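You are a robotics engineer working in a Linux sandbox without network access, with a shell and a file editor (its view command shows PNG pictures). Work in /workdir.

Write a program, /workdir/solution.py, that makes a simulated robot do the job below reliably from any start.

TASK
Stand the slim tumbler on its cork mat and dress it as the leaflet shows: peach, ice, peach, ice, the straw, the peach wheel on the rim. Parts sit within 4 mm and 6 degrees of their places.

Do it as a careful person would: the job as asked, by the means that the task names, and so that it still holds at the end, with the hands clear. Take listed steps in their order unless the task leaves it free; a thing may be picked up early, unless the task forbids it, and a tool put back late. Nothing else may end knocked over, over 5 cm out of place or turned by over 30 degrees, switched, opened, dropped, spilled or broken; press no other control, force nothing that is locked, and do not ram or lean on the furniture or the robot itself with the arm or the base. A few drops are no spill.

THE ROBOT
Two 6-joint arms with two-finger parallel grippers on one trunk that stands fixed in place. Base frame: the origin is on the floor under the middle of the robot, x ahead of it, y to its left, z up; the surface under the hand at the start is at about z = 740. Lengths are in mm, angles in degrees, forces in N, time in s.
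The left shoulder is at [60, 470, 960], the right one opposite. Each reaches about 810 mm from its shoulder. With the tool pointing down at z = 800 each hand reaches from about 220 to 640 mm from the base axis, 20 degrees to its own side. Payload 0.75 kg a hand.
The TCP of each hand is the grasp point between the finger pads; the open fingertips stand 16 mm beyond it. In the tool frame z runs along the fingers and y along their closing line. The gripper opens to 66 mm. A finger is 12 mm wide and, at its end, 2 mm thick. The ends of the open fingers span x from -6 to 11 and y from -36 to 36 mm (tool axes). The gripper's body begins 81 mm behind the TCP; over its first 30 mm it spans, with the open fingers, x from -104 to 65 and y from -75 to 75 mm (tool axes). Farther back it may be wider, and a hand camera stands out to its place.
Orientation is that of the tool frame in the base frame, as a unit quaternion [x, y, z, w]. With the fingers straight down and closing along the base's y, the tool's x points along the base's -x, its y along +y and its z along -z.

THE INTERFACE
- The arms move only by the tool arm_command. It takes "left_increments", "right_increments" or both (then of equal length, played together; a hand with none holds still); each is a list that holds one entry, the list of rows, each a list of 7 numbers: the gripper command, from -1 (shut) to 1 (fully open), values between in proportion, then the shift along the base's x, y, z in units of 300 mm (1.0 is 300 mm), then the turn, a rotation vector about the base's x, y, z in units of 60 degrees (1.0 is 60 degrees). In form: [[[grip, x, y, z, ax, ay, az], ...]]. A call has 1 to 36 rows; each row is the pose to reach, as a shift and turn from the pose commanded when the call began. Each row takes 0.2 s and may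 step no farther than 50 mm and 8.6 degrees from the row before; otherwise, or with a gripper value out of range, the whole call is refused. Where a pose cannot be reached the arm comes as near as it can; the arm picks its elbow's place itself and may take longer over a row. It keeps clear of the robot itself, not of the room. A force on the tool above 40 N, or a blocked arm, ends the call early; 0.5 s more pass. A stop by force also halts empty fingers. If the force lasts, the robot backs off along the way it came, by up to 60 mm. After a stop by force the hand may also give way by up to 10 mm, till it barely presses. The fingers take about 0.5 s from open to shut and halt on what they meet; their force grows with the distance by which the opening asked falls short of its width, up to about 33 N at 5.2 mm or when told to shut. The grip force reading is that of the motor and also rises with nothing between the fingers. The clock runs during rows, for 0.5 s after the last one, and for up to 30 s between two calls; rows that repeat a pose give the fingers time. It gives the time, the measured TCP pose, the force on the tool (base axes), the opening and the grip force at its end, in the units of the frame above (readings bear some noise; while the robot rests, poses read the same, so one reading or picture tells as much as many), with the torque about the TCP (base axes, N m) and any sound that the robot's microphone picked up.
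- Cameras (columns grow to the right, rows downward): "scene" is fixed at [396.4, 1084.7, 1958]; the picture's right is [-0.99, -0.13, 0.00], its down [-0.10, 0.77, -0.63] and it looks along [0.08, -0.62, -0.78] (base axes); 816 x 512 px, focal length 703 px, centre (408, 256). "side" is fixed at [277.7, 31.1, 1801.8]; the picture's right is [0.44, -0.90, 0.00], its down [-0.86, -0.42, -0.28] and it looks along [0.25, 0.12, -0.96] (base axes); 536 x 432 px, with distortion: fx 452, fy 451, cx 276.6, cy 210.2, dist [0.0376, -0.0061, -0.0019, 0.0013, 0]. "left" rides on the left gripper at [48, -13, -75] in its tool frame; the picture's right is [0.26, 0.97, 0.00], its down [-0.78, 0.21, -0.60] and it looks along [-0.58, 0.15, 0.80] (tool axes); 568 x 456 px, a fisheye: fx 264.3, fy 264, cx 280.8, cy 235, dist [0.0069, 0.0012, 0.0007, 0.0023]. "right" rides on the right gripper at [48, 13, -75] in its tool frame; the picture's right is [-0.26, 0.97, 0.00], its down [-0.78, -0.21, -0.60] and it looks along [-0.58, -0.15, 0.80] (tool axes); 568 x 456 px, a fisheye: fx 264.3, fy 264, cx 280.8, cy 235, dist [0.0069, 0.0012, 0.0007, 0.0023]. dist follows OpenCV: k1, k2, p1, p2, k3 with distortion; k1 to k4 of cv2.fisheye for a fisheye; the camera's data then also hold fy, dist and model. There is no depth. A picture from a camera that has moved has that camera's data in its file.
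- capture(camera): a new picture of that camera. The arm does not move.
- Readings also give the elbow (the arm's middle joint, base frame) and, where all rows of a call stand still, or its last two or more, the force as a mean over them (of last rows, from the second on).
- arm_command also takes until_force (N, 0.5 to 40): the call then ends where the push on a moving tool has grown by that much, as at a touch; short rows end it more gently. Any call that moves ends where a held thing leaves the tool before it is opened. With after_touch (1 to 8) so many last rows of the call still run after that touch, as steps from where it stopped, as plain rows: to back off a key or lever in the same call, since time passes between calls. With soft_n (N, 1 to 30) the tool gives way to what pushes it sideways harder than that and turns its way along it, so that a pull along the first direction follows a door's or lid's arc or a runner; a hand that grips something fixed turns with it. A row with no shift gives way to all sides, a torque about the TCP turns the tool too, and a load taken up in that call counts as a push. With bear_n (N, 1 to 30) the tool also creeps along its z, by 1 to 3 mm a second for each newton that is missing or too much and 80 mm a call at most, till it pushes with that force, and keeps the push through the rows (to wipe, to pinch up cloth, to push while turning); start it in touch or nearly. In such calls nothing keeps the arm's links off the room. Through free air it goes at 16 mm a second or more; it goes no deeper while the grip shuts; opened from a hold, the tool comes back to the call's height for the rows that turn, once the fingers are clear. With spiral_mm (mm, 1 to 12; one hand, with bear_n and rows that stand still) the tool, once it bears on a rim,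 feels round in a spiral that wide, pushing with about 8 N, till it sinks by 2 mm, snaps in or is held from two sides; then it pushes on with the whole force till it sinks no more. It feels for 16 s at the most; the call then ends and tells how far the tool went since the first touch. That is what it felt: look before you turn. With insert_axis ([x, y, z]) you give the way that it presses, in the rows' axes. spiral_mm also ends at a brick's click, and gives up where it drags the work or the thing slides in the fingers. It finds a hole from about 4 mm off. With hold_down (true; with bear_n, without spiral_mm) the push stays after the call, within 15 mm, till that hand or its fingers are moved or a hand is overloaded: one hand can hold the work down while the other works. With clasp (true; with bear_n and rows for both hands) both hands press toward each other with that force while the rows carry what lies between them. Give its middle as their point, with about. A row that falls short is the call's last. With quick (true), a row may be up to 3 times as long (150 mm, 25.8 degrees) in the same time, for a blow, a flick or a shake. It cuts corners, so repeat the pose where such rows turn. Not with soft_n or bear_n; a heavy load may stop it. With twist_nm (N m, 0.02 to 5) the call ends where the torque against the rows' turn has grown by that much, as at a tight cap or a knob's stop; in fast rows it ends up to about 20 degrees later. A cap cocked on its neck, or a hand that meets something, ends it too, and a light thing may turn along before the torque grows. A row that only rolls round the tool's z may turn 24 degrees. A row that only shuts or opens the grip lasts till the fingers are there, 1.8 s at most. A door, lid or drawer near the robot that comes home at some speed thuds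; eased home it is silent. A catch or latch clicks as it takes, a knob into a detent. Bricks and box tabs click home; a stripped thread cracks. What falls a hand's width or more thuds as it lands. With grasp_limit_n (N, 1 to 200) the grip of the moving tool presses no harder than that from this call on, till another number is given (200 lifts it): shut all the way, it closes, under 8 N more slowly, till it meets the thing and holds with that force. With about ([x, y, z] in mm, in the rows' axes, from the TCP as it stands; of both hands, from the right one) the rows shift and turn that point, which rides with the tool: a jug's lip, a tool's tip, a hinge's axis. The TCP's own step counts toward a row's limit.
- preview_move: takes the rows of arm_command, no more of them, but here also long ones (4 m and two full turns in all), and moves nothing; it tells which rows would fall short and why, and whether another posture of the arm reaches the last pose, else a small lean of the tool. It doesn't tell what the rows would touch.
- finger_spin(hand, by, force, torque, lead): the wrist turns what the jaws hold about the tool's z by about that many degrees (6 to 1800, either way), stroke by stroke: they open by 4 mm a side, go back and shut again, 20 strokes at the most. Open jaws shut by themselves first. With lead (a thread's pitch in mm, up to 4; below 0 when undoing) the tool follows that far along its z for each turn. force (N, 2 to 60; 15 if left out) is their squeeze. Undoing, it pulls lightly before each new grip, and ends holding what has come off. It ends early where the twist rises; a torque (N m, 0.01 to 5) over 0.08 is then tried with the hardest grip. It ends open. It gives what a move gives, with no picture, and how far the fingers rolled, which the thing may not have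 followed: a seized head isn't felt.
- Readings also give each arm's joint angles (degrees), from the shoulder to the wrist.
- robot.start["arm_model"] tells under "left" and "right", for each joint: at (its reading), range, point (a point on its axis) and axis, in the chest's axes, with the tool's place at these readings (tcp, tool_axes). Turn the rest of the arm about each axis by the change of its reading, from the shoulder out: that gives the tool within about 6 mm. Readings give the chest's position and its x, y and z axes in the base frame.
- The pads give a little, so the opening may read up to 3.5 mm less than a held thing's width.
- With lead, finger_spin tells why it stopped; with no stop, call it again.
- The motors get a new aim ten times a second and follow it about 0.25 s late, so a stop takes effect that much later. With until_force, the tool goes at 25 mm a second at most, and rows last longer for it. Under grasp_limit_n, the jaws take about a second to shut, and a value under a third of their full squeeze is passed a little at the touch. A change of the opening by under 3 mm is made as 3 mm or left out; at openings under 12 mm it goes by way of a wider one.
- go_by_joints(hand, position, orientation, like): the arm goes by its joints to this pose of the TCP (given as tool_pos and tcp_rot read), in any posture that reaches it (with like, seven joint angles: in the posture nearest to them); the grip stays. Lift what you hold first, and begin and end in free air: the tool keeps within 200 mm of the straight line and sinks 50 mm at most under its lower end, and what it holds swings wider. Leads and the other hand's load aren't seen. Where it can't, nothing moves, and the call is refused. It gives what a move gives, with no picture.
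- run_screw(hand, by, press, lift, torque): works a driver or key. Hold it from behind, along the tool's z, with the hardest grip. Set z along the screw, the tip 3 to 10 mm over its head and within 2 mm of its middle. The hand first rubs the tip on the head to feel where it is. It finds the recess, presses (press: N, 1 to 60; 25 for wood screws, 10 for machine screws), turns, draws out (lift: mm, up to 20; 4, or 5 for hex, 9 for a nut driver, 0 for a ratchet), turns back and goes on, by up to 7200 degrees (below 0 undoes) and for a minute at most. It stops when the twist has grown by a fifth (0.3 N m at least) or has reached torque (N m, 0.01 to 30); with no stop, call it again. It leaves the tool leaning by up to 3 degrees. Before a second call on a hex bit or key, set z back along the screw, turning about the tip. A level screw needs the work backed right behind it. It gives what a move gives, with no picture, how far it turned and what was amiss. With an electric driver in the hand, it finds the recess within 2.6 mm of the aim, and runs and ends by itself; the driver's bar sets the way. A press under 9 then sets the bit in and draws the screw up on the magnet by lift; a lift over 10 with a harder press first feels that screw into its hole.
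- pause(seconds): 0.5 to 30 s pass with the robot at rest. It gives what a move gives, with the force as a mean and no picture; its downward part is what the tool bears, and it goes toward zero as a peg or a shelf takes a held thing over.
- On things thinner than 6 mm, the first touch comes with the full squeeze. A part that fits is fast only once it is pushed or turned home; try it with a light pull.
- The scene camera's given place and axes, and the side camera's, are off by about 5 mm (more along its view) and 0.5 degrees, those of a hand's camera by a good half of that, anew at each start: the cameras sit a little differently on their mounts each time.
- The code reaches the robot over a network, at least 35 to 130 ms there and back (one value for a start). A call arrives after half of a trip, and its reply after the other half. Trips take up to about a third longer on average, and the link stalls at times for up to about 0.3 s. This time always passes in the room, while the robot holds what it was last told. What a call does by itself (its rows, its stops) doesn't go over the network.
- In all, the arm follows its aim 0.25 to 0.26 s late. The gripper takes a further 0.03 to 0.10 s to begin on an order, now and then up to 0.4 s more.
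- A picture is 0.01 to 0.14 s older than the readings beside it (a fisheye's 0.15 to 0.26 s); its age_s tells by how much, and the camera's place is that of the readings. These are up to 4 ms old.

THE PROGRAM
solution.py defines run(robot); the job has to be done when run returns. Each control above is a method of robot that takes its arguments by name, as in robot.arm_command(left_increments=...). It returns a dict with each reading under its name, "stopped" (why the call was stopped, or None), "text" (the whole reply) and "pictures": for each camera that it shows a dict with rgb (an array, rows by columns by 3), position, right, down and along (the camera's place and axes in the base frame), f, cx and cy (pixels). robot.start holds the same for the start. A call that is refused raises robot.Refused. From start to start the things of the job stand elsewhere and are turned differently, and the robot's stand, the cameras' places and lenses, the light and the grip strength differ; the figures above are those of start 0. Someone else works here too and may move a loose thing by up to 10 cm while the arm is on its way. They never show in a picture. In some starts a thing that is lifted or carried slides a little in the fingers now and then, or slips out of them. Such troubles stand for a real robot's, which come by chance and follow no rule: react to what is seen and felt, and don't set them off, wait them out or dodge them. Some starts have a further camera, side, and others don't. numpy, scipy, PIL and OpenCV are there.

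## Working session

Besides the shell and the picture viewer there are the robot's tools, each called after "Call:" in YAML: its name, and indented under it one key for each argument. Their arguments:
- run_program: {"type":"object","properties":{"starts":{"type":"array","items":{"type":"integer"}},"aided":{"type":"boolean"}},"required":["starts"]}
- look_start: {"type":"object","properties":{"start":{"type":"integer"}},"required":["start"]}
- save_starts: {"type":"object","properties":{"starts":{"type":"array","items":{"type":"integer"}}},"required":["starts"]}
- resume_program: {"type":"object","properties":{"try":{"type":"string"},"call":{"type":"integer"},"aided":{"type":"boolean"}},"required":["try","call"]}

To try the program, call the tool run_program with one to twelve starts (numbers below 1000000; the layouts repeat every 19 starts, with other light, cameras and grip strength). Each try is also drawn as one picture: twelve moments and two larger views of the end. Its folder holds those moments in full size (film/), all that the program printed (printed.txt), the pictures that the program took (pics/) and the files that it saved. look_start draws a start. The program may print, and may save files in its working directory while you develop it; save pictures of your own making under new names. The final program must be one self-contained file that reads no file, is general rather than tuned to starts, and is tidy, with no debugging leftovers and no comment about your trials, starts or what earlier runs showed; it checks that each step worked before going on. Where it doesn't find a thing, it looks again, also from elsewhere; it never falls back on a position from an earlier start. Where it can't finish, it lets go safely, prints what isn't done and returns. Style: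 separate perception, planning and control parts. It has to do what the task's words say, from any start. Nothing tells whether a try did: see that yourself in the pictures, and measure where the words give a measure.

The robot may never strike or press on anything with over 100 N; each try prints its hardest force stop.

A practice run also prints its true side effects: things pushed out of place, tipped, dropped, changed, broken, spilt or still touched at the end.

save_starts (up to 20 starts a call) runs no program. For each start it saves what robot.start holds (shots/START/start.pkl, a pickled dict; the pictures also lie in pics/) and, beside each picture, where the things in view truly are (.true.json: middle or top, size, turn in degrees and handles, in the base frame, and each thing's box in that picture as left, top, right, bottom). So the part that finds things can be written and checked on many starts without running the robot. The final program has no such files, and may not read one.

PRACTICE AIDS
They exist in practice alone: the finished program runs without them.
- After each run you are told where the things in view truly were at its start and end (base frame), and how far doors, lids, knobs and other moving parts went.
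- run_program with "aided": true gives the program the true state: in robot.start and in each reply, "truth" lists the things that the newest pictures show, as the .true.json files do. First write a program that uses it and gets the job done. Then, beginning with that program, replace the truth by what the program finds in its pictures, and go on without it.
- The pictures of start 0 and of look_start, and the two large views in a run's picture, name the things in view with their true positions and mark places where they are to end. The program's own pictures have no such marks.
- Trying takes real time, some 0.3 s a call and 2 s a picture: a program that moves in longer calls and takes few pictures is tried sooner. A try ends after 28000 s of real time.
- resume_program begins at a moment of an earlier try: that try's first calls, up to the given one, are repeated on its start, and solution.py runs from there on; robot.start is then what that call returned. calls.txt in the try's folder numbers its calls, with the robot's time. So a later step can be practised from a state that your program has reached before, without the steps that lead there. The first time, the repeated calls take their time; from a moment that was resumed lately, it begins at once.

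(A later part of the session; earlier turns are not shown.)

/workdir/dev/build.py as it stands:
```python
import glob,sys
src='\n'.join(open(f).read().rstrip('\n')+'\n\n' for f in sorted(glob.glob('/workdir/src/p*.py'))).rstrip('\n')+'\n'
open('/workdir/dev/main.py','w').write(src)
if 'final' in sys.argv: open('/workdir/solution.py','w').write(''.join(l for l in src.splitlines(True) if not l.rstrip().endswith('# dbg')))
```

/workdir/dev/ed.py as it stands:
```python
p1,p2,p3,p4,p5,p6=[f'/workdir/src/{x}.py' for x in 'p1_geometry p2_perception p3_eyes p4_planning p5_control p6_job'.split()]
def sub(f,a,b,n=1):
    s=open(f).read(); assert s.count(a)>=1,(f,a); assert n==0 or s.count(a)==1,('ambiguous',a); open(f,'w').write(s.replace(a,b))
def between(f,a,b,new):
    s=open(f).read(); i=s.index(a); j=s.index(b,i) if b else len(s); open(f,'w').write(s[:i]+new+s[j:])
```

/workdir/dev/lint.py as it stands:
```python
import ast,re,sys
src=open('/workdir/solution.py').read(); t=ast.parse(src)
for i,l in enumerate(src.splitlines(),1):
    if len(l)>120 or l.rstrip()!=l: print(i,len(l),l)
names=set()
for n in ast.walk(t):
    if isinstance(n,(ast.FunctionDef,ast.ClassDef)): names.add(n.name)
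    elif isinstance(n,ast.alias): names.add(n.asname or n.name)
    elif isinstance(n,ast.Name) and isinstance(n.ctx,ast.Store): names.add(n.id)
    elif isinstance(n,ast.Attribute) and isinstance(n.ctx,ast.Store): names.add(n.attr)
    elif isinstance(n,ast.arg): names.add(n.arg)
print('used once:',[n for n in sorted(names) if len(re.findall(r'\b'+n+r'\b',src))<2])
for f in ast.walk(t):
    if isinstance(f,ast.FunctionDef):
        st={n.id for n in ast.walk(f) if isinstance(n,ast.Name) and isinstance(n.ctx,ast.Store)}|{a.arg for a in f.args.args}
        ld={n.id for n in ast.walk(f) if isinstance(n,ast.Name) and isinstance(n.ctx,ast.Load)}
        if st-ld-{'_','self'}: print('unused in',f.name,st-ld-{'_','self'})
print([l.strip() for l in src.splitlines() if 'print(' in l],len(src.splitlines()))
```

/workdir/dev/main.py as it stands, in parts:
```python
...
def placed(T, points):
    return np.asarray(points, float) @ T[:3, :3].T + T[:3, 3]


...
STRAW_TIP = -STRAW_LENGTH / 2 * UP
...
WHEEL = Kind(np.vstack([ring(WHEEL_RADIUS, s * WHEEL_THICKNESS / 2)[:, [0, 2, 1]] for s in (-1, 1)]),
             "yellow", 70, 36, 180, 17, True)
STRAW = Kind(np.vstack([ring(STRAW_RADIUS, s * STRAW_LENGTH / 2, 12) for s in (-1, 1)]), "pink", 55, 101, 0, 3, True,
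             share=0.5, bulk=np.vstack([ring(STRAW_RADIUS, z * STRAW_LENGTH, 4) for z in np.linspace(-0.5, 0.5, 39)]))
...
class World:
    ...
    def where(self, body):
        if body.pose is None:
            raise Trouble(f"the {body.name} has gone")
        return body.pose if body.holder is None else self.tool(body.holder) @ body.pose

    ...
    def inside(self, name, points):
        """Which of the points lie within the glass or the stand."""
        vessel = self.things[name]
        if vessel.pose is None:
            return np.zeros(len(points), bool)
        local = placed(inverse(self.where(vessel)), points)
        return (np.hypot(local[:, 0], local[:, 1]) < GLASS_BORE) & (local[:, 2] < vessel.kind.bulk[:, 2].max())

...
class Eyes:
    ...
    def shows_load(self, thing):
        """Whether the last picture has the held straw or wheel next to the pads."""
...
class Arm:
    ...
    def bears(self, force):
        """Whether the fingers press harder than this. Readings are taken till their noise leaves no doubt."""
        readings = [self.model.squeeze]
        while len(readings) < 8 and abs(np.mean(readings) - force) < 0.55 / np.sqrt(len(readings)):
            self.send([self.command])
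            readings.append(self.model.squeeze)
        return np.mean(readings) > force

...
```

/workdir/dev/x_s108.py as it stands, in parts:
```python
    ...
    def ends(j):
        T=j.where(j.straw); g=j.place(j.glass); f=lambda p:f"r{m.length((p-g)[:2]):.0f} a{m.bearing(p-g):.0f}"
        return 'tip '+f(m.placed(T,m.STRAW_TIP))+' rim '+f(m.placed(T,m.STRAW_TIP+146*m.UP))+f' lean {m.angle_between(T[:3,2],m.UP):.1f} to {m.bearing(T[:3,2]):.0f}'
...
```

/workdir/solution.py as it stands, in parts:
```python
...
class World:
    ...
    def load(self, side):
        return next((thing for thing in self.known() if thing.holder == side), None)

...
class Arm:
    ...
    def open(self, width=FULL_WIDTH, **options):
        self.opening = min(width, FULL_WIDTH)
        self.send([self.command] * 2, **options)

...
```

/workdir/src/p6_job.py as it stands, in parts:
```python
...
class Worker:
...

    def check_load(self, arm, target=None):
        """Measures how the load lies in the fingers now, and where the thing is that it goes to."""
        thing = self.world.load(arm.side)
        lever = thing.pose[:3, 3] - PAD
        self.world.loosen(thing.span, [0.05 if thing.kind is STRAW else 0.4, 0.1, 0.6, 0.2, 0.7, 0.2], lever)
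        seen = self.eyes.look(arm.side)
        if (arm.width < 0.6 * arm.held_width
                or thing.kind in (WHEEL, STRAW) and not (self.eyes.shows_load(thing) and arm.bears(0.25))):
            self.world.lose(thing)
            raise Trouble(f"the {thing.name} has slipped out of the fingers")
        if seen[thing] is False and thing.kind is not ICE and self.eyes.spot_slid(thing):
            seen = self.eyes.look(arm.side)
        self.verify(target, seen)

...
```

```bash
cd /workdir && python - <<'E'
import sys; sys.path.insert(0,'dev')
from ed import *
sub(p6,'''    def check_load(self, arm, target=None):
''','''    def holds(self, arm, thing):
        """Whether the load is still between the pads. A pinched one has to show there, and be felt unless it hangs."""
        if arm.width < 0.6 * arm.held_width:
            return False
        tip = placed(self.where(thing), [STRAW_TIP])
        hangs = thing.kind is STRAW and not any(self.world.inside(name, tip)[0] for name in ("stand", "glass"))
        return thing.kind not in (WHEEL, STRAW) or self.eyes.shows_load(thing) and (hangs or arm.bears(0.15))

    def check_load(self, arm, target=None):
''')
sub(p6,'''        if (arm.width < 0.6 * arm.held_width
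                or thing.kind in (WHEEL, STRAW) and not (self.eyes.shows_load(thing) and arm.bears(0.25))):
''','''        if not self.holds(arm, thing):
''')
sub(p5,"while len(readings) < 8 and","while len(readings) < 12 and")
E
python dev/build.py; cat runs/118_start128/printed.txt; cat runs/118_start122/printed.txt; for s in 118 119 121 123 124 126 127; do echo $s $(wc -l < runs/118_start$s/calls.txt) $(cat runs/118_start$s/printed.txt | sed 's/Trying again, as//' | tr '\n' ' '); done; sed -n 343,450p src/p6_job.py
```

```text
Trying again, as the glass is not in the middle of its mat.
Trying again, as the left arm was stopped: stopped in row 2 (left hand): the held thing left the tool; the commanded pose is now the measured one.
Trying again, as the ice 1 is not where it was.
Trying again, as the wheel is not where it was.
Trying again, as the glass is not where it was.
Trying again, as the glass is not in the middle of its mat.
Trying again, as the wheel is not where it was.
118 526
119 456 the glass is not in the middle of its mat.
121 466
123 377
124 524 the glass is not in the middle of its mat.
126 456 the glass is not in the middle of its mat.
127 641
        self.confirm(self.left, self.glass)

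    def has_landed(self, piece):
        """Looks for the piece in the glass, and notes how it lies. Its fall may have shifted the glass."""
        self.world.loosen(self.glass.span, [1, 1, 0, 0, 0, 0])
        self.look_into_glass()
        T = self.eyes.spot_in_glass(piece, GLASS_DEPTH - self.filled - 15)
        if T is not None:
            self.filled += 30.5
            self.obstacles.append((placed(T, piece.kind.shape), 1.5 if piece.kind is ICE else 0.0))
            self.done.add(piece)
        return T is not None

    def grasps(self, arm, piece, for_drop):
        """The ways to take a piece, with their costs. For the drop, the hand's lean has to suit the glass too."""
        plan, grip, T, rim = arm.plan, self.PIECE_GRIPS[piece.kind], self.where(piece), self.place(self.glass)
        pads, faces, options = T[:3, 3] + grip.raised * UP, bearing(T[:3, 0]) + np.arange(0, 360, 90), []
        for lean in range(0, 55, 6):
            cost = abs(lean - 18) / 3
            if for_drop:
                cost += max(plan.strain(hand_at(rim + height * UP, plan.outward(rim), lean)) for height in (0, 50))
            options += [(cost + askew ** 2 / 24 + abs(bank), hand_at(pads, face + askew, lean, bank))
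                        for face in faces for askew in (0, -12, 12, -24, 24) for bank in (0, -9, 9)]
        return options

    def can_take(self, piece, for_drop, ignore=()):
        options, opening = self.grasps(self.left, piece, for_drop), self.PIECE_GRIPS[piece.kind].opening
        return self.left.plan.cheapest(options, opening, [piece, *ignore], stretch=not for_drop)[0] < np.inf

    def take_piece(self, arm, piece, for_drop):
        grip = self.PIECE_GRIPS[piece.kind]
        self.take(arm, piece, lambda: arm.plan.choose(self.grasps(arm, piece, for_drop), grip.opening, [piece]), grip)
        arm.rise(45)

    def pass_over(self, piece):
        """Has the right hand bring a piece as near to the left arm as it can, to another place with each try."""
        arm = self.right
        if piece.holder is None:
            self.take_piece(arm, piece, for_drop=False)
        self.check_load(arm)
        self.set_down(arm, self.left.plan.kinematics.shoulder + 150 * self.attempt * direction(0))

    def bring_near(self, piece):
        """Moves a piece from an awkward place into the open. If it lies behind the glass, that is set aside for it."""
        arm = self.left

        def in_the_open(swing):
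            return arm.plan.kinematics.shoulder + 440 * direction(arm.plan.outward(self.seat()) + swing)

        if self.place(piece)[1] < 50:
            self.find_straw()
            if not self.can_take(piece, for_drop=False):
                self.pass_over(piece)
            self.park(self.right)
        if not self.can_take(piece, for_drop=False) and self.can_take(piece, for_drop=False, ignore=[self.glass]):
            self.take_glass()
            self.check_load(arm)
            self.set_down(arm, in_the_open(40))
        self.take_piece(arm, piece, for_drop=False)
        self.check_load(arm)
        self.set_down(arm, in_the_open(18))
        self.find_glass()

    def add_piece(self, piece):
        arm, glass, grip = self.left, self.glass, self.PIECE_GRIPS[piece.kind]

        def over_glass(height):
            """The piece's middle is this high over the rim, or higher, so that the fingertips stay outside."""
            rim = self.place(glass)
            T = holding(piece.pose, pose(rim + height * UP), arm.plan.outward(rim))
            fingers = placed(T, np.vstack([finger_part(grip.opening, sign, 0) for sign in (-1, 1)]))
            return shifted(T, max(rim[2] - fingers[:, 2].min(), 0) * UP)

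        if piece.holder == "right":
            self.pass_over(piece)
        self.park(self.right)
        self.find(glass)
        if glass.holder is None and piece.pose is None and self.left_at_glass(piece) and self.has_landed(piece):
            return
        self.find_glass()
        if piece.holder is None:
            self.find(piece)
            if not self.can_take(piece, for_drop=True):
                self.bring_near(piece)
            self.take_piece(arm, piece, for_drop=True)
        self.check_load(arm)
        arm.travel(over_glass(52))
        for height in (26, 26, 11, 0):
            self.check_load(arm, glass)
            arm.reach(over_glass(height))
        self.release_piece(piece)
        if not self.has_landed(piece):
            raise Trouble(f"the {piece.name} has not landed in the glass")

    def release_piece(self, piece):
        """Lets a piece fall into the glass. Fingers that spread against its wall would lift it, so they go up first."""
        arm, opening = self.left, self.PIECE_GRIPS[piece.kind].width + 9
        for _ in range(4):
            arm.open(opening)
            print("released", piece.name, opening, arm.width)  # dbg
            if arm.width > opening - 2:
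                break
            arm.open(arm.width - 5)
            arm.rise(5, 3.0)
        self.world.lose(piece)
        arm.rise(35, 12.0)

    def find_straw(self):
```

```bash
cd /workdir && python dev/build.py final && python dev/lint.py; awk 'length>120' solution.py | wc -l; grep -c dbg solution.py; wc -l solution.py; cp solution.py dev/final_129.py; rm -rf dev/bak129; cp -r src dev/bak129; diff dev/final_118.py solution.py | grep -c '^[<>]'
```

```text
used once: ['__post_init__']
['print("Not done: the straw does not stand upright.")', 'print("Not done: the glass is not in the middle of its mat.")', 'print(f"Trying again, as {trouble}.")', 'print("Not done:", ", ".join(title for title, _ in steps[index:]))'] 2095
0
0
2095 solution.py
49
```

Call:
run_program:
  starts: [130,131,132,133,134,135,136,137,138,139,140,141]

```text
start 130: the program ran to its end; ended at 1373 s after 979 calls; force stops 0; side effects: none; picture: runs/129_start130/film.png
truly, at the start (base frame, mm): rimmed cork mat middle [563.0, 256.0, 745.0], turned -78.0 degrees; slim sugared tumbler middle [533.0, 424.0, 820.0], turned -75.0 degrees; peach piece middle [352.0, 108.0, 764.0], turned -56.0 degrees; ice block middle [624.0, 615.0, 760.0], turned -75.0 degrees; peach piece middle [415.0, 85.0, 764.0], turned -76.0 degrees; ice block middle [631.0, 556.0, 760.0], turned -89.0 degrees; peach wheel middle [415.0, 20.0, 786.0], turned -68.0 degrees; striped straw middle [513.0, -105.0, 841.0], turned -88.0 degrees; garnish board middle [396.0, 67.0, 761.0], turned -68.0 degrees; wooden straw stand middle [511.0, -103.0, 765.0], turned -88.0 degrees
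truly, at the end (base frame, mm): rimmed cork mat middle [563.0, 256.0, 745.0], turned -78.0 degrees; slim sugared tumbler middle [563.0, 256.0, 825.0], turned -93.0 degrees; peach piece middle [560.0, 249.0, 832.0], turned -115.0 degrees; ice block middle [561.0, 249.0, 863.0], turned -109.0 degrees; peach piece middle [562.0, 253.0, 773.0], turned 39.0 degrees; ice block middle [569.0, 257.0, 803.0], turned 20.0 degrees; peach wheel middle [576.0, 232.0, 909.0], turned -60.0 degrees; striped straw middle [555.0, 273.0, 854.0], turned 93.0 degrees; peach cube middle [349.0, -548.0, 753.0], turned -105.0 degrees; cocktail cherry middle [396.0, -561.0, 753.0], turned -78.0 degrees; wooden straw stand middle [511.0, -103.0, 765.0], turned -88.0 degrees; square fruit dish middle [366.0, -579.0, 746.0], turned -105.0 degrees; steel ice pan middle [629.0, 587.0, 746.0], turned -83.0 degrees; peach cube middle [384.0, -609.0, 753.0], turned -87.0 degrees
Trying again, as the left arm was stopped: stopped in row 32 (left hand): the held thing left the tool; the commanded pose is now the measured one.
Trying again, as the ice 1 is not where it was.

start 131: the program ran to its end; ended at 632 s after 489 calls; force stops 0; side effects: none; picture: runs/129_start131/film.png
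truly, at the start (base frame, mm): rimmed cork mat middle [592.0, 258.0, 745.0], turned -115.0 degrees; slim sugared tumbler middle [490.0, 399.0, 820.0], turned -140.0 degrees; peach piece middle [500.0, 117.0, 764.0], turned -129.0 degrees; ice block middle [513.0, 605.0, 760.0], turned -83.0 degrees; peach piece middle [496.0, 49.0, 764.0], turned -149.0 degrees; ice block middle [512.0, 545.0, 760.0], turned -97.0 degrees; peach wheel middle [434.0, 31.0, 786.0], turned -141.0 degrees; striped straw middle [562.0, -190.0, 841.0], turned -134.0 degrees; steel ice pan middle [515.0, 577.0, 746.0], turned -91.0 degrees; garnish board middle [473.0, 63.0, 761.0], turned -141.0 degrees; wooden straw stand middle [562.0, -187.0, 765.0], turned -134.0 degrees
truly, at the end (base frame, mm): rimmed cork mat middle [592.0, 258.0, 745.0], turned -116.0 degrees; slim sugared tumbler middle [591.0, 259.0, 825.0], turned -152.0 degrees; peach piece middle [584.0, 261.0, 829.0], turned -108.0 degrees; ice block middle [585.0, 263.0, 860.0], turned 151.0 degrees; peach piece middle [588.0, 264.0, 773.0], turned -78.0 degrees; ice block middle [594.0, 253.0, 801.0], turned -128.0 degrees; peach wheel middle [564.0, 251.0, 909.0], turned -162.0 degrees; striped straw middle [612.0, 267.0, 854.0], turned 1.0 degrees; steel ice pan middle [515.0, 577.0, 746.0], turned -91.0 degrees; peach cube middle [349.0, -548.0, 753.0], turned -105.0 degrees; wooden straw stand middle [562.0, -188.0, 765.0], turned -134.0 degrees; cocktail cherry middle [396.0, -561.0, 753.0], turned -78.0 degrees; square fruit dish middle [366.0, -579.0, 746.0], turned -105.0 degrees; peach cube middle [384.0, -609.0, 753.0], turned -87.0 degrees

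start 132: the program ran to its end; ended at 702 s after 561 calls; force stops 0; side effects: none; picture: runs/129_start132/film.png
truly, at the start (base frame, mm): rimmed cork mat middle [580.0, 237.0, 745.0], turned -85.0 degrees; slim sugared tumbler middle [715.0, 357.0, 820.0], turned -101.0 degrees; peach piece middle [406.0, 132.0, 764.0], turned -76.0 degrees; ice block middle [571.0, 638.0, 760.0], turned -93.0 degrees; peach piece middle [458.0, 89.0, 764.0], turned -96.0 degrees; ice block middle [560.0, 580.0, 760.0], turned -107.0 degrees; peach wheel middle [435.0, 28.0, 786.0], turned -88.0 degrees; striped straw middle [494.0, -111.0, 841.0], turned -79.0 degrees; garnish board middle [434.0, 78.0, 761.0], turned -88.0 degrees; wooden straw stand middle [491.0, -110.0, 765.0], turned -79.0 degrees; steel ice pan middle [568.0, 610.0, 746.0], turned -101.0 degrees
truly, at the end (base frame, mm): rimmed cork mat middle [581.0, 237.0, 745.0], turned -85.0 degrees; slim sugared tumbler middle [581.0, 237.0, 825.0], turned -115.0 degrees; peach piece middle [587.0, 234.0, 831.0], turned 127.0 degrees; ice block middle [575.0, 239.0, 863.0], turned -110.0 degrees; peach piece middle [582.0, 230.0, 773.0], turned -9.0 degrees; ice block middle [577.0, 239.0, 803.0], turned -92.0 degrees; peach wheel middle [565.0, 215.0, 909.0], turned 54.0 degrees; striped straw middle [590.0, 256.0, 854.0], turned -44.0 degrees; peach cube middle [349.0, -549.0, 753.0], turned -105.0 degrees; cocktail cherry middle [396.0, -561.0, 753.0], turned -78.0 degrees; steel ice pan middle [568.0, 610.0, 746.0], turned -101.0 degrees; wooden straw stand middle [491.0, -110.0, 765.0], turned -79.0 degrees; square fruit dish middle [366.0, -579.0, 746.0], turned -105.0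 degrees; peach cube middle [383.0, -609.0, 753.0], turned -87.0 degrees
Trying again, as the glass does not hang upright.

start 133: the program ran to its end; ended at 665 s after 550 calls; force stops 0; side effects: none; picture: runs/129_start133/film.png
truly, at the start (base frame, mm): rimmed cork mat middle [588.0, 239.0, 745.0], turned -75.0 degrees; slim sugared tumbler middle [538.0, 382.0, 820.0], turned -92.0 degrees; peach piece middle [418.0, 125.0, 764.0], turned -91.0 degrees; ice block middle [678.0, 501.0, 760.0], turned -112.0 degrees; peach piece middle [456.0, 69.0, 764.0], turned -111.0 degrees; ice block middle [647.0, 450.0, 760.0], turned -126.0 degrees; peach wheel middle [418.0, 17.0, 786.0], turned -103.0 degrees; striped straw middle [611.0, -86.0, 841.0], turned -90.0 degrees; peach cube middle [383.0, -609.0, 753.0], turned -87.0 degrees; cocktail cherry middle [396.0, -561.0, 753.0], turned -78.0 degrees; orange mould cup middle [386.0, -724.0, 754.0], turned -105.0 degrees; square fruit dish middle [366.0, -579.0, 746.0], turned -105.0 degrees; peach cube middle [349.0, -549.0, 753.0], turned -105.0 degrees; red mould cup middle [300.0, -696.0, 754.0], turned -105.0 degrees; red mould cup middle [360.0, -812.0, 754.0], turned -105.0 degrees; orange mould cup middle [274.0, -787.0, 754.0], turned -105.0 degrees
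truly, at the end (base frame, mm): rimmed cork mat middle [588.0, 239.0, 745.0], turned -75.0 degrees; slim sugared tumbler middle [590.0, 239.0, 825.0], turned -105.0 degrees; peach piece middle [586.0, 244.0, 830.0], turned -114.0 degrees; ice block middle [584.0, 241.0, 862.0], turned -98.0 degrees; peach piece middle [596.0, 240.0, 773.0], turned 53.0 degrees; ice block middle [596.0, 239.0, 802.0], turned 162.0 degrees; peach wheel middle [589.0, 266.0, 909.0], turned -85.0 degrees; striped straw middle [589.0, 219.0, 854.0], turned -65.0 degrees; peach cube middle [349.0, -549.0, 753.0], turned -105.0 degrees; cocktail cherry middle [396.0, -561.0, 753.0], turned -78.0 degrees; square fruit dish middle [366.0, -579.0, 746.0], turned -105.0 degrees; peach cube middle [383.0, -609.0, 753.0], turned -87.0 degrees; steel ice pan middle [665.0, 475.0, 746.0], turned -120.0 degrees; wooden straw stand middle [609.0, -84.0, 765.0], turned -90.0 degrees
Trying again, as the glass is not in the middle of its mat.

start 134: the program ran to its end; ended at 554 s after 461 calls; force stops 0; side effects: none; picture: runs/129_start134/film.png
truly, at the start (base frame, mm): rimmed cork mat middle [581.0, 267.0, 745.0], turned -120.0 degrees; slim sugared tumbler middle [449.0, 379.0, 820.0], turned -112.0 degrees; peach piece middle [429.0, 144.0, 764.0], turned -115.0 degrees; ice block middle [605.0, 595.0, 760.0], turned -78.0 degrees; peach piece middle [442.0, 78.0, 764.0], turned -135.0 degrees; ice block middle [609.0, 536.0, 760.0], turned -92.0 degrees; peach wheel middle [386.0, 45.0, 786.0], turned -127.0 degrees; striped straw middle [571.0, -100.0, 841.0], turned -68.0 degrees; garnish board middle [416.0, 85.0, 761.0], turned -127.0 degrees;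 wooden straw stand middle [568.0, -100.0, 765.0], turned -68.0 degrees; steel ice pan middle [609.0, 567.0, 746.0], turned -86.0 degrees
truly, at the end (base frame, mm): rimmed cork mat middle [581.0, 267.0, 745.0], turned -120.0 degrees; slim sugared tumbler middle [581.0, 266.0, 825.0], turned -120.0 degrees; peach piece middle [581.0, 271.0, 831.0], turned 89.0 degrees; ice block middle [582.0, 272.0, 862.0], turned -107.0 degrees; peach piece middle [582.0, 262.0, 773.0], turned -21.0 degrees; ice block middle [580.0, 260.0, 803.0], turned 121.0 degrees; peach wheel middle [555.0, 274.0, 909.0], turned -17.0 degrees; striped straw middle [603.0, 258.0, 854.0], turned 15.0 degrees; peach cube middle [349.0, -548.0, 753.0], turned -105.0 degrees; cocktail cherry middle [396.0, -561.0, 753.0], turned -78.0 degrees; steel ice pan middle [609.0, 567.0, 746.0], turned -86.0 degrees; square fruit dish middle [366.0, -579.0, 746.0], turned -105.0 degrees; peach cube middle [384.0, -609.0, 753.0], turned -87.0 degrees; wooden straw stand middle [568.0, -100.0, 765.0], turned -68.0 degrees

start 135: the program ran to its end; ended at 565 s after 450 calls; force stops 0; side effects: none; picture: runs/129_start135/film.png
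truly, at the start (base frame, mm): rimmed cork mat middle [547.0, 239.0, 745.0], turned -102.0 degrees; slim sugared tumbler middle [469.0, 361.0, 820.0], turned -86.0 degrees; peach piece middle [451.0, 75.0, 764.0], turned -128.0 degrees; ice block middle [571.0, 510.0, 760.0], turned -110.0 degrees; peach piece middle [449.0, 8.0, 764.0], turned -148.0 degrees; ice block middle [543.0, 458.0, 760.0], turned -124.0 degrees; peach wheel middle [387.0, -12.0, 786.0], turned -140.0 degrees; striped straw middle [626.0, -135.0, 841.0], turned -140.0 degrees; garnish board middle [425.0, 20.0, 761.0], turned -140.0 degrees; wooden straw stand middle [626.0, -132.0, 765.0], turned -140.0 degrees
truly, at the end (base frame, mm): rimmed cork mat middle [547.0, 239.0, 745.0], turned -102.0 degrees; slim sugared tumbler middle [551.0, 238.0, 825.0], turned -95.0 degrees; peach piece middle [548.0, 244.0, 833.0], turned -117.0 degrees; ice block middle [554.0, 243.0, 864.0], turned -112.0 degrees; peach piece middle [545.0, 237.0, 773.0], turned -165.0 degrees; ice block middle [555.0, 236.0, 803.0], turned -115.0 degrees; peach wheel middle [548.0, 265.0, 909.0], turned -80.0 degrees; striped straw middle [556.0, 217.0, 854.0], turned -103.0 degrees; steel ice pan middle [559.0, 484.0, 746.0], turned -118.0 degrees; peach cube middle [349.0, -549.0, 753.0], turned -105.0 degrees; cocktail cherry middle [396.0, -561.0, 753.0], turned -78.0 degrees; square fruit dish middle [366.0, -579.0, 746.0], turned -105.0 degrees; peach cube middle [383.0, -609.0, 753.0], turned -87.0 degrees; wooden straw stand middle [626.0, -132.0, 765.0], turned -140.0 degrees
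Trying again, as the ice 2 is not where it was.

start 136: the program ran to its end; ended at 621 s after 514 calls; force stops 0; side effects: none; picture: runs/129_start136/film.png
truly, at the start (base frame, mm): rimmed cork mat middle [563.0, 213.0, 745.0], turned -118.0 degrees; slim sugared tumbler middle [519.0, 400.0, 820.0], turned -82.0 degrees; peach piece middle [405.0, 117.0, 764.0], turned -127.0 degrees; ice block middle [598.0, 549.0, 760.0], turned -62.0 degrees; peach piece middle [403.0, 49.0, 764.0], turned -147.0 degrees; ice block middle [618.0, 493.0, 760.0], turned -76.0 degrees; peach wheel middle [342.0, 29.0, 786.0], turned -139.0 degrees; striped straw middle [495.0, -83.0, 841.0], turned -134.0 degrees; garnish board middle [380.0, 62.0, 761.0], turned -139.0 degrees; wooden straw stand middle [494.0, -80.0, 765.0], turned -134.0 degrees; steel ice pan middle [610.0, 523.0, 746.0], turned -70.0 degrees
truly, at the end (base frame, mm): rimmed cork mat middle [563.0, 213.0, 745.0], turned -118.0 degrees; slim sugared tumbler middle [563.0, 213.0, 825.0], turned -99.0 degrees; peach piece middle [559.0, 206.0, 831.0], turned -123.0 degrees; ice block middle [559.0, 207.0, 862.0], turned -122.0 degrees; peach piece middle [567.0, 210.0, 773.0], turned -77.0 degrees; ice block middle [563.0, 219.0, 803.0], turned -93.0 degrees; peach wheel middle [587.0, 200.0, 909.0], turned -27.0 degrees; striped straw middle [543.0, 223.0, 854.0], turned -63.0 degrees; peach cube middle [349.0, -549.0, 753.0], turned -105.0 degrees; steel ice pan middle [610.0, 523.0, 746.0], turned -70.0 degrees; cocktail cherry middle [396.0, -561.0, 753.0], turned -78.0 degrees; square fruit dish middle [366.0, -579.0, 746.0], turned -105.0 degrees; wooden straw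 stand middle [495.0, -81.0, 765.0], turned -134.0 degrees; peach cube middle [383.0, -609.0, 753.0], turned -87.0 degrees
Trying again, as a piece is in the straw's way.

start 137: the program ran to its end; ended at 864 s after 705 calls; force stops 0; side effects: none; picture: runs/129_start137/film.png
truly, at the start (base frame, mm): rimmed cork mat middle [574.0, 240.0, 745.0], turned -114.0 degrees; slim sugared tumbler middle [685.0, 383.0, 820.0], turned -123.0 degrees; peach piece middle [458.0, 144.0, 764.0], turned -99.0 degrees; ice block middle [592.0, 536.0, 760.0], turned -95.0 degrees; peach piece middle [489.0, 84.0, 764.0], turned -119.0 degrees; ice block middle [578.0, 478.0, 760.0], turned -109.0 degrees; peach wheel middle [444.0, 37.0, 786.0], turned -111.0 degrees; striped straw middle [574.0, -179.0, 841.0], turned -74.0 degrees; garnish board middle [462.0, 84.0, 761.0], turned -111.0 degrees; wooden straw stand middle [571.0, -178.0, 765.0], turned -74.0 degrees; steel ice pan middle [587.0, 508.0, 746.0], turned -103.0 degrees
truly, at the end (base frame, mm): rimmed cork mat middle [574.0, 239.0, 745.0], turned -114.0 degrees; slim sugared tumbler middle [577.0, 240.0, 825.0], turned -139.0 degrees; peach piece middle [576.0, 233.0, 832.0], turned 110.0 degrees; ice block middle [579.0, 247.0, 863.0], turned -111.0 degrees; peach piece middle [580.0, 239.0, 773.0], turned -33.0 degrees; ice block middle [571.0, 244.0, 803.0], turned 146.0 degrees; peach wheel middle [550.0, 246.0, 909.0], turned -13.0 degrees; striped straw middle [599.0, 236.0, 854.0], turned 13.0 degrees; steel ice pan middle [587.0, 508.0, 746.0], turned -103.0 degrees; peach cube middle [349.0, -549.0, 753.0], turned -105.0 degrees; wooden straw stand middle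 [570.0, -178.0, 765.0], turned -73.0 degrees; cocktail cherry middle [396.0, -561.0, 753.0], turned -78.0 degrees; square fruit dish middle [366.0, -579.0, 746.0], turned -105.0 degrees; peach cube middle [383.0, -609.0, 753.0], turned -87.0 degrees
Trying again, as the wheel is not where it was.
Trying again, as the wheel is not where it was.

start 138: the program ran to its end; ended at 854 s after 674 calls; force stops 0; side effects: none; picture: runs/129_start138/film.png
truly, at the start (base frame, mm): rimmed cork mat middle [565.0, 268.0, 745.0], turned -121.0 degrees; slim sugared tumbler middle [494.0, 385.0, 820.0], turned -97.0 degrees; peach piece middle [398.0, 113.0, 764.0], turned -114.0 degrees; ice block middle [564.0, 588.0, 760.0], turned -127.0 degrees; peach piece middle [413.0, 47.0, 764.0], turned -134.0 degrees; ice block middle [523.0, 546.0, 760.0], turned -140.0 degrees; peach wheel middle [357.0, 13.0, 786.0], turned -126.0 degrees; striped straw middle [569.0, -177.0, 841.0], turned -77.0 degrees; garnish board middle [387.0, 54.0, 761.0], turned -126.0 degrees; steel ice pan middle [546.0, 567.0, 746.0], turned -135.0 degrees; wooden straw stand middle [566.0, -176.0, 765.0], turned -77.0 degrees
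truly, at the end (base frame, mm): rimmed cork mat middle [565.0, 268.0, 745.0], turned -121.0 degrees; slim sugared tumbler middle [565.0, 269.0, 825.0], turned -104.0 degrees; peach piece middle [565.0, 261.0, 833.0], turned -87.0 degrees; ice block middle [567.0, 264.0, 864.0], turned 162.0 degrees; peach piece middle [564.0, 263.0, 773.0], turned -7.0 degrees; ice block middle [558.0, 269.0, 803.0], turned -169.0 degrees; peach wheel middle [551.0, 245.0, 909.0], turned 60.0 degrees; striped straw middle [574.0, 284.0, 854.0], turned 137.0 degrees; steel ice pan middle [546.0, 567.0, 746.0], turned -135.0 degrees; peach cube middle [349.0, -548.0, 753.0], turned -105.0 degrees; wooden straw stand middle [566.0, -176.0, 765.0], turned -77.0 degrees; cocktail cherry middle [396.0, -561.0, 753.0], turned -78.0 degrees; square fruit dish middle [366.0, -579.0, 746.0], turned -105.0 degrees; peach cube middle [384.0, -609.0, 753.0], turned -87.0 degrees

start 139: the program ran to its end; ended at 610 s after 500 calls; force stops 0; side effects: none; picture: runs/129_start139/film.png
truly, at the start (base frame, mm): rimmed cork mat middle [566.0, 216.0, 745.0], turned -112.0 degrees; slim sugared tumbler middle [550.0, 397.0, 820.0], turned -82.0 degrees; peach piece middle [459.0, 159.0, 764.0], turned -124.0 degrees; ice block middle [576.0, 610.0, 760.0], turned -63.0 degrees; peach piece middle [461.0, 92.0, 764.0], turned -144.0 degrees; ice block middle [594.0, 554.0, 760.0], turned -77.0 degrees; peach wheel middle [401.0, 68.0, 786.0], turned -136.0 degrees; striped straw middle [375.0, -70.0, 841.0], turned -136.0 degrees; wooden straw stand middle [375.0, -67.0, 765.0], turned -136.0 degrees; garnish board middle [437.0, 103.0, 761.0], turned -136.0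 degrees; steel ice pan middle [586.0, 584.0, 746.0], turned -71.0 degrees
truly, at the end (base frame, mm): rimmed cork mat middle [566.0, 216.0, 745.0], turned -112.0 degrees; slim sugared tumbler middle [568.0, 216.0, 825.0], turned -100.0 degrees; peach piece middle [570.0, 210.0, 832.0], turned -93.0 degrees; ice block middle [566.0, 210.0, 802.0], turned -1.0 degrees; peach piece middle [570.0, 213.0, 773.0], turned -127.0 degrees; ice block middle [573.0, 213.0, 862.0], turned -73.0 degrees; peach wheel middle [588.0, 198.0, 909.0], turned -43.0 degrees; striped straw middle [555.0, 229.0, 854.0], turned -60.0 degrees; peach cube middle [349.0, -549.0, 753.0], turned -105.0 degrees; steel ice pan middle [586.0, 584.0, 746.0], turned -71.0 degrees; cocktail cherry middle [396.0, -561.0, 753.0], turned -78.0 degrees; wooden straw stand middle [375.0, -67.0, 765.0], turned -136.0 degrees; square fruit dish middle [366.0, -579.0, 746.0], turned -105.0 degrees; peach cube middle [383.0, -609.0, 753.0], turned -87.0 degrees
Trying again, as the glass is not in the middle of its mat.

start 140: the program ran to its end; ended at 1009 s after 875 calls; force stops 0; side effects: none; picture: runs/129_start140/film.png
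truly, at the start (base frame, mm): rimmed cork mat middle [543.0, 217.0, 745.0], turned -120.0 degrees; slim sugared tumbler middle [612.0, 392.0, 820.0], turned -141.0 degrees; peach piece middle [388.0, 139.0, 764.0], turned -111.0 degrees; ice block middle [515.0, 537.0, 760.0], turned -92.0 degrees; peach piece middle [405.0, 73.0, 764.0], turned -131.0 degrees; ice block middle [504.0, 479.0, 760.0], turned -106.0 degrees; peach wheel middle [351.0, 37.0, 786.0], turned -123.0 degrees; striped straw middle [469.0, -64.0, 841.0], turned -137.0 degrees; garnish board middle [378.0, 79.0, 761.0], turned -123.0 degrees; wooden straw stand middle [469.0, -62.0, 765.0], turned -137.0 degrees; steel ice pan middle [512.0, 509.0, 746.0], turned -100.0 degrees
truly, at the end (base frame, mm): rimmed cork mat middle [543.0, 218.0, 745.0], turned -120.0 degrees; slim sugared tumbler middle [543.0, 218.0, 825.0], turned -161.0 degrees; peach piece middle [537.0, 221.0, 830.0], turned -118.0 degrees; ice block middle [538.0, 215.0, 862.0], turned -115.0 degrees; peach piece middle [546.0, 216.0, 773.0], turned 58.0 degrees; ice block middle [546.0, 213.0, 802.0], turned -170.0 degrees; peach wheel middle [524.0, 197.0, 909.0], turned 51.0 degrees; striped straw middle [556.0, 234.0, 854.0], turned 70.0 degrees; steel ice pan middle [512.0, 509.0, 746.0], turned -100.0 degrees; peach cube middle [349.0, -549.0, 753.0], turned -105.0 degrees; cocktail cherry middle [396.0, -561.0, 753.0], turned -78.0 degrees; square fruit dish middle [366.0, -579.0, 746.0], turned -105.0 degrees; peach cube middle [383.0, -609.0, 753.0], turned -87.0 degrees; wooden straw stand middle [469.0, -62.0, 765.0], turned -137.0 degrees
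Trying again, as the glass is not in the middle of its mat.
Trying again, as the wheel is not where it was.

start 141: the program ran to its end; ended at 1103 s after 914 calls; force stops 0; side effects: none; picture: runs/129_start141/film.png
truly, at the start (base frame, mm): rimmed cork mat middle [598.0, 261.0, 745.0], turned -119.0 degrees; slim sugared tumbler middle [560.0, 421.0, 820.0], turned -118.0 degrees; peach piece middle [488.0, 102.0, 764.0], turned -122.0 degrees; ice block middle [691.0, 567.0, 760.0], turned -117.0 degrees; peach piece middle [492.0, 35.0, 764.0], turned -142.0 degrees; ice block middle [657.0, 519.0, 760.0], turned -131.0 degrees; peach wheel middle [432.0, 10.0, 786.0], turned -134.0 degrees; striped straw middle [484.0, -100.0, 841.0], turned -116.0 degrees; peach cube middle [383.0, -609.0, 753.0], turned -87.0 degrees; cocktail cherry middle [396.0, -561.0, 753.0], turned -78.0 degrees; orange mould cup middle [386.0, -724.0, 754.0], turned -105.0 degrees; square fruit dish middle [366.0, -579.0, 746.0], turned -105.0 degrees; peach cube middle [349.0, -549.0, 753.0], turned -105.0 degrees; red mould cup middle [300.0, -696.0, 754.0], turned -105.0 degrees; red mould cup middle [360.0, -812.0, 754.0], turned -105.0 degrees; orange mould cup middle [274.0, -787.0, 754.0], turned -105.0 degrees
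truly, at the end (base frame, mm): rimmed cork mat middle [598.0, 261.0, 745.0], turned -119.0 degrees; slim sugared tumbler middle [599.0, 260.0, 825.0], turned -135.0 degrees; peach piece middle [592.0, 262.0, 831.0], turned -119.0 degrees; ice block middle [604.0, 265.0, 801.0], turned 111.0 degrees; peach piece middle [595.0, 260.0, 773.0], turned 78.0 degrees; ice block middle [599.0, 268.0, 862.0], turned 171.0 degrees; peach wheel middle [586.0, 284.0, 909.0], turned -61.0 degrees; striped straw middle [611.0, 242.0, 854.0], turned -79.0 degrees; peach cube middle [349.0, -549.0, 753.0], turned -105.0 degrees; cocktail cherry middle [396.0, -561.0, 753.0], turned -78.0 degrees; square fruit dish middle [366.0, -579.0, 746.0], turned -105.0 degrees; wooden straw stand middle [482.0, -97.0, 765.0], turned -115.0 degrees; peach cube middle [383.0, -609.0, 753.0], turned -87.0 degrees; steel ice pan middle [677.0, 543.0, 746.0], turned -125.0 degrees
```

```bash
cd /workdir && cmp solution.py dev/final_129.py; python - <<'E'
import json
e=json.load(open('dev/ends.json'))
e.update({
"130":[[563,256,745],[563,256,825],[576,232,909],-60,[555,273,854]],
"131":[[592,258,745],[591,259,825],[564,251,909],-162,[612,267,854]],
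"132":[[581,237,745],[581,237,825],[565,215,909],54,[590,256,854]],
"133":[[588,239,745],[590,239,825],[589,266,909],-85,[589,219,854]],
"134":[[581,267,745],[581,266,825],[555,274,909],-17,[603,258,854]],
"135":[[547,239,745],[551,238,825],[548,265,909],-80,[556,217,854]],
"136":[[563,213,745],[563,213,825],[587,200,909],-27,[543,223,854]],
"137":[[574,239,745],[577,240,825],[550,246,909],-13,[599,236,854]],
"138":[[565,268,745],[565,269,825],[551,245,909],60,[574,284,854]],
"139":[[566,216,745],[568,216,825],[588,198,909],-43,[555,229,854]],
"140":[[543,218,745],[543,218,825],[524,197,909],51,[556,234,854]],
"141":[[598,261,745],[599,260,825],[586,284,909],-61,[611,242,854]]})
json.dump(e,open('dev/ends.json','w'))
E
cat dev/endm.py; python dev/endm.py 129
```

```text
"""endm.py: straw lean and wheel yaw of unaided tries, from their last top views and the true end positions"""
import sys,glob,json,cv2,numpy as np
from scipy.optimize import minimize
from scipy.ndimage import map_coordinates
sys.path.insert(0,'/workdir/dev'); import final_066 as S
END=json.load(open('/workdir/dev/ends.json'))
tiles=[]
for run in sys.argv[1:]:
  for d in sorted(glob.glob(f'/workdir/runs/{run}_start*')):
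    s=d.split('start')[-1]
    if s not in END: continue
    mat,G,W,wy,St=[np.array(x,float) for x in END[s]]
    rim=np.array([*G,905.]); leans=[]
    for f in sorted(glob.glob(d+'/pics/*_left.png'))[-3:]:
        data=json.load(open(f[:-4]+'.json')); data['rgb']=cv2.imread(f)[:,:,::-1]
        P=S.Picture('left',data); P.balance(np.ones(3)); sal=cv2.GaussianBlur(np.minimum(P.channel('salmon'),40),(0,0),1.2)
        get=lambda im,p:map_coordinates(im,P.pixels(p).reshape(-1,2).T[::-1],order=1)
        ring=S.ring(27.8,0,90)
        score=lambda t:-(get(sal,rim+t+ring).mean()-.5*get(sal,rim+t+ring*1.17).mean()-.25*get(sal,rim+t+ring*.72).mean())
        t=min((np.array([x,y,z],float) for x in range(-24,25,2) for y in range(-24,25,2) for z in(-10,0,10)),key=score)
        t=minimize(score,t,method='Nelder-Mead',options=dict(initial_simplex=t+np.vstack([np.zeros(3),np.eye(3)]))).x
        red=cv2.GaussianBlur(P.rgb[...,0],(0,0),.5); top0=np.array([*St,949.])+t
        hole=lambda o:get(red,top0+o+S.ring(1.2,0,12)).mean()-np.quantile(get(red,top0+o+S.ring(2.7,0,16)),.25)
        o=min((np.array([x,y,0.]) for x in np.arange(-16,16,.5) for y in np.arange(-16,16,.5)),key=hole)
        leans.append(o[:2])
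        im=np.ascontiguousarray(data['rgb'][:,:,::-1])
        for pts,c in((rim+t+ring,(0,255,0)),(top0+o+S.ring(3,0,12),(255,0,0))):
            for u in P.pixels(pts): cv2.circle(im,tuple(int(v) for v in u),0,c,-1)
    c=P.pixels((rim+t)[None])[0].astype(int); im=cv2.copyMakeBorder(im,150,150,150,150,0)[c[1]+20:c[1]+280,c[0]+20:c[0]+280].copy()
    cv2.putText(im,s,(4,18),0,.6,(255,255,255),2); tiles.append(im)
    o=np.median(leans,0); w=W-G; st=St-G
    print(s,'glass %.1f'%np.hypot(*(G-mat)),'straw r %.1f lean %.1f'%(np.hypot(*st),np.degrees(np.hypot(*o)/95)),[round(np.degrees(np.hypot(*l)/95),1) for l in leans],
      'wheel r %.1f yaw %.1f'%(np.hypot(*w),S.wrapped(wy-np.degrees(np.arctan2(w[1],w[0])),180)),'opposite %.0f'%S.wrapped(np.degrees(np.arctan2(w[1],w[0])-np.arctan2(st[1],st[0]))-180))
while len(tiles)%4: tiles.append(tiles[0]*0)
cv2.imwrite('/workdir/tmp/a.png',np.vstack([np.hstack(tiles[i:i+4]) for i in range(0,len(tiles),4)]))Traceback (most recent call last):
  File "/workdir/dev/endm.py", line 20, in <module>
    t=min((np.array([x,y,z],float) for x in range(-24,25,2) for y in range(-24,25,2) for z in(-10,0,10)),key=score)
  File "/workdir/dev/endm.py", line 19, in <lambda>
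    score=lambda t:-(get(sal,rim+t+ring).mean()-.5*get(sal,rim+t+ring*1.17).mean()-.25*get(sal,rim+t+ring*.72).mean())
                             ~~~^~
ValueError: operands could not be broadcast together with shapes (4,) (3,) 
```

View /workdir/tmp/a.png

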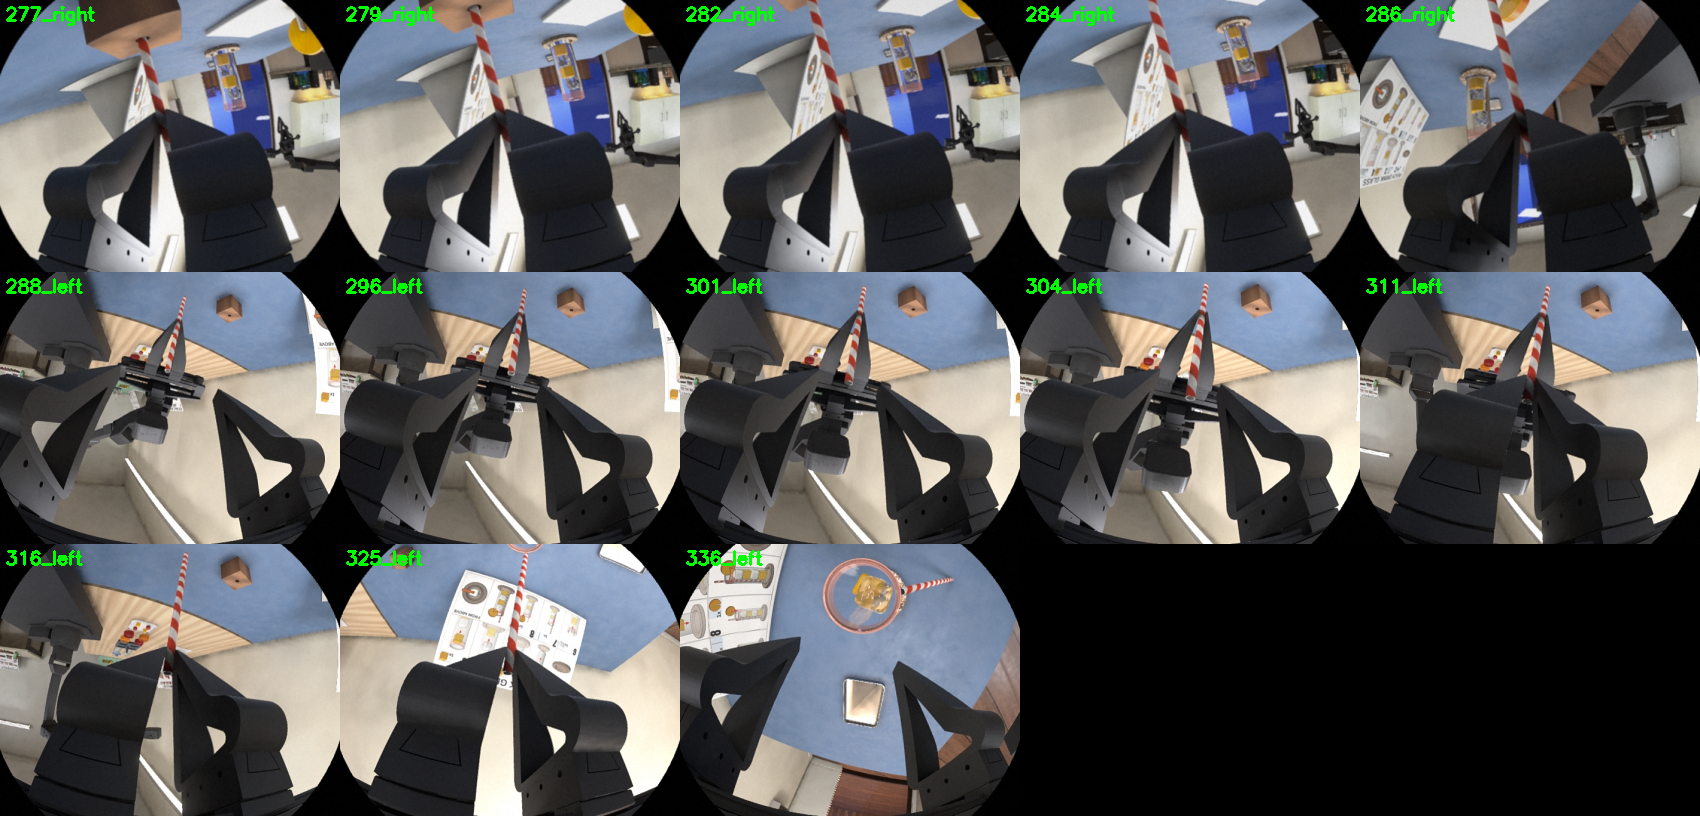

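```bash
cd /workdir && python - <<'E'
import json
e=json.load(open('dev/ends.json'))
for k,v in e.items(): e[k]=[x[:2] if isinstance(x,list) else x for x in v]
json.dump(e,open('dev/ends.json','w'))
E
python dev/endm.py 129 2>&1 | sed 's/np.float64//g'
```

```text
130 glass 0.0 straw r 18.8 lean 13.6 [(13.6), (13.6), (2.7)] wheel r 27.3 yaw 1.6 opposite 3
131 glass 1.4 straw r 22.5 lean 0.3 [(0.3), (0.3), (0.3)] wheel r 28.2 yaw 1.5 opposite -4
132 glass 0.0 straw r 21.0 lean 0.6 [(0.6), (0.7), (0.6)] wheel r 27.2 yaw 0.0 opposite -11
133 glass 2.0 straw r 20.0 lean 2.0 [(2.2), (7.5), (2.0)] wheel r 27.0 yaw 2.9 opposite 5
134 glass 1.0 straw r 23.4 lean 2.8 [(2.8), (2.8), (2.5)] wheel r 27.2 yaw 0.1 opposite 3
135 glass 4.1 straw r 21.6 lean 3.9 [(3.9), (13.6), (4.3)] wheel r 27.2 yaw 3.7 opposite -7
136 glass 0.0 straw r 22.4 lean 1.1 [(1.1), (1.1), (1.1)] wheel r 27.3 yaw 1.4 opposite -2
137 glass 3.2 straw r 22.4 lean 1.0 [(1.0), (1.0), (1.2)] wheel r 27.7 yaw -0.5 opposite -2
138 glass 1.0 straw r 17.5 lean 1.8 [(1.8), (1.5), (1.8)] wheel r 27.8 yaw 0.3 opposite 1
139 glass 2.0 straw r 18.4 lean 1.5 [(1.5), (1.5), (1.5)] wheel r 26.9 yaw -1.0 opposite 3
140 glass 0.0 straw r 20.6 lean 3.4 [(3.4), (3.7), (3.4)] wheel r 28.3 yaw 3.1 opposite -3
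141 glass 1.4 straw r 21.6 lean 1.3 [(1.3), (10.1), (1.0)] wheel r 27.3 yaw 0.6 opposite -5
```

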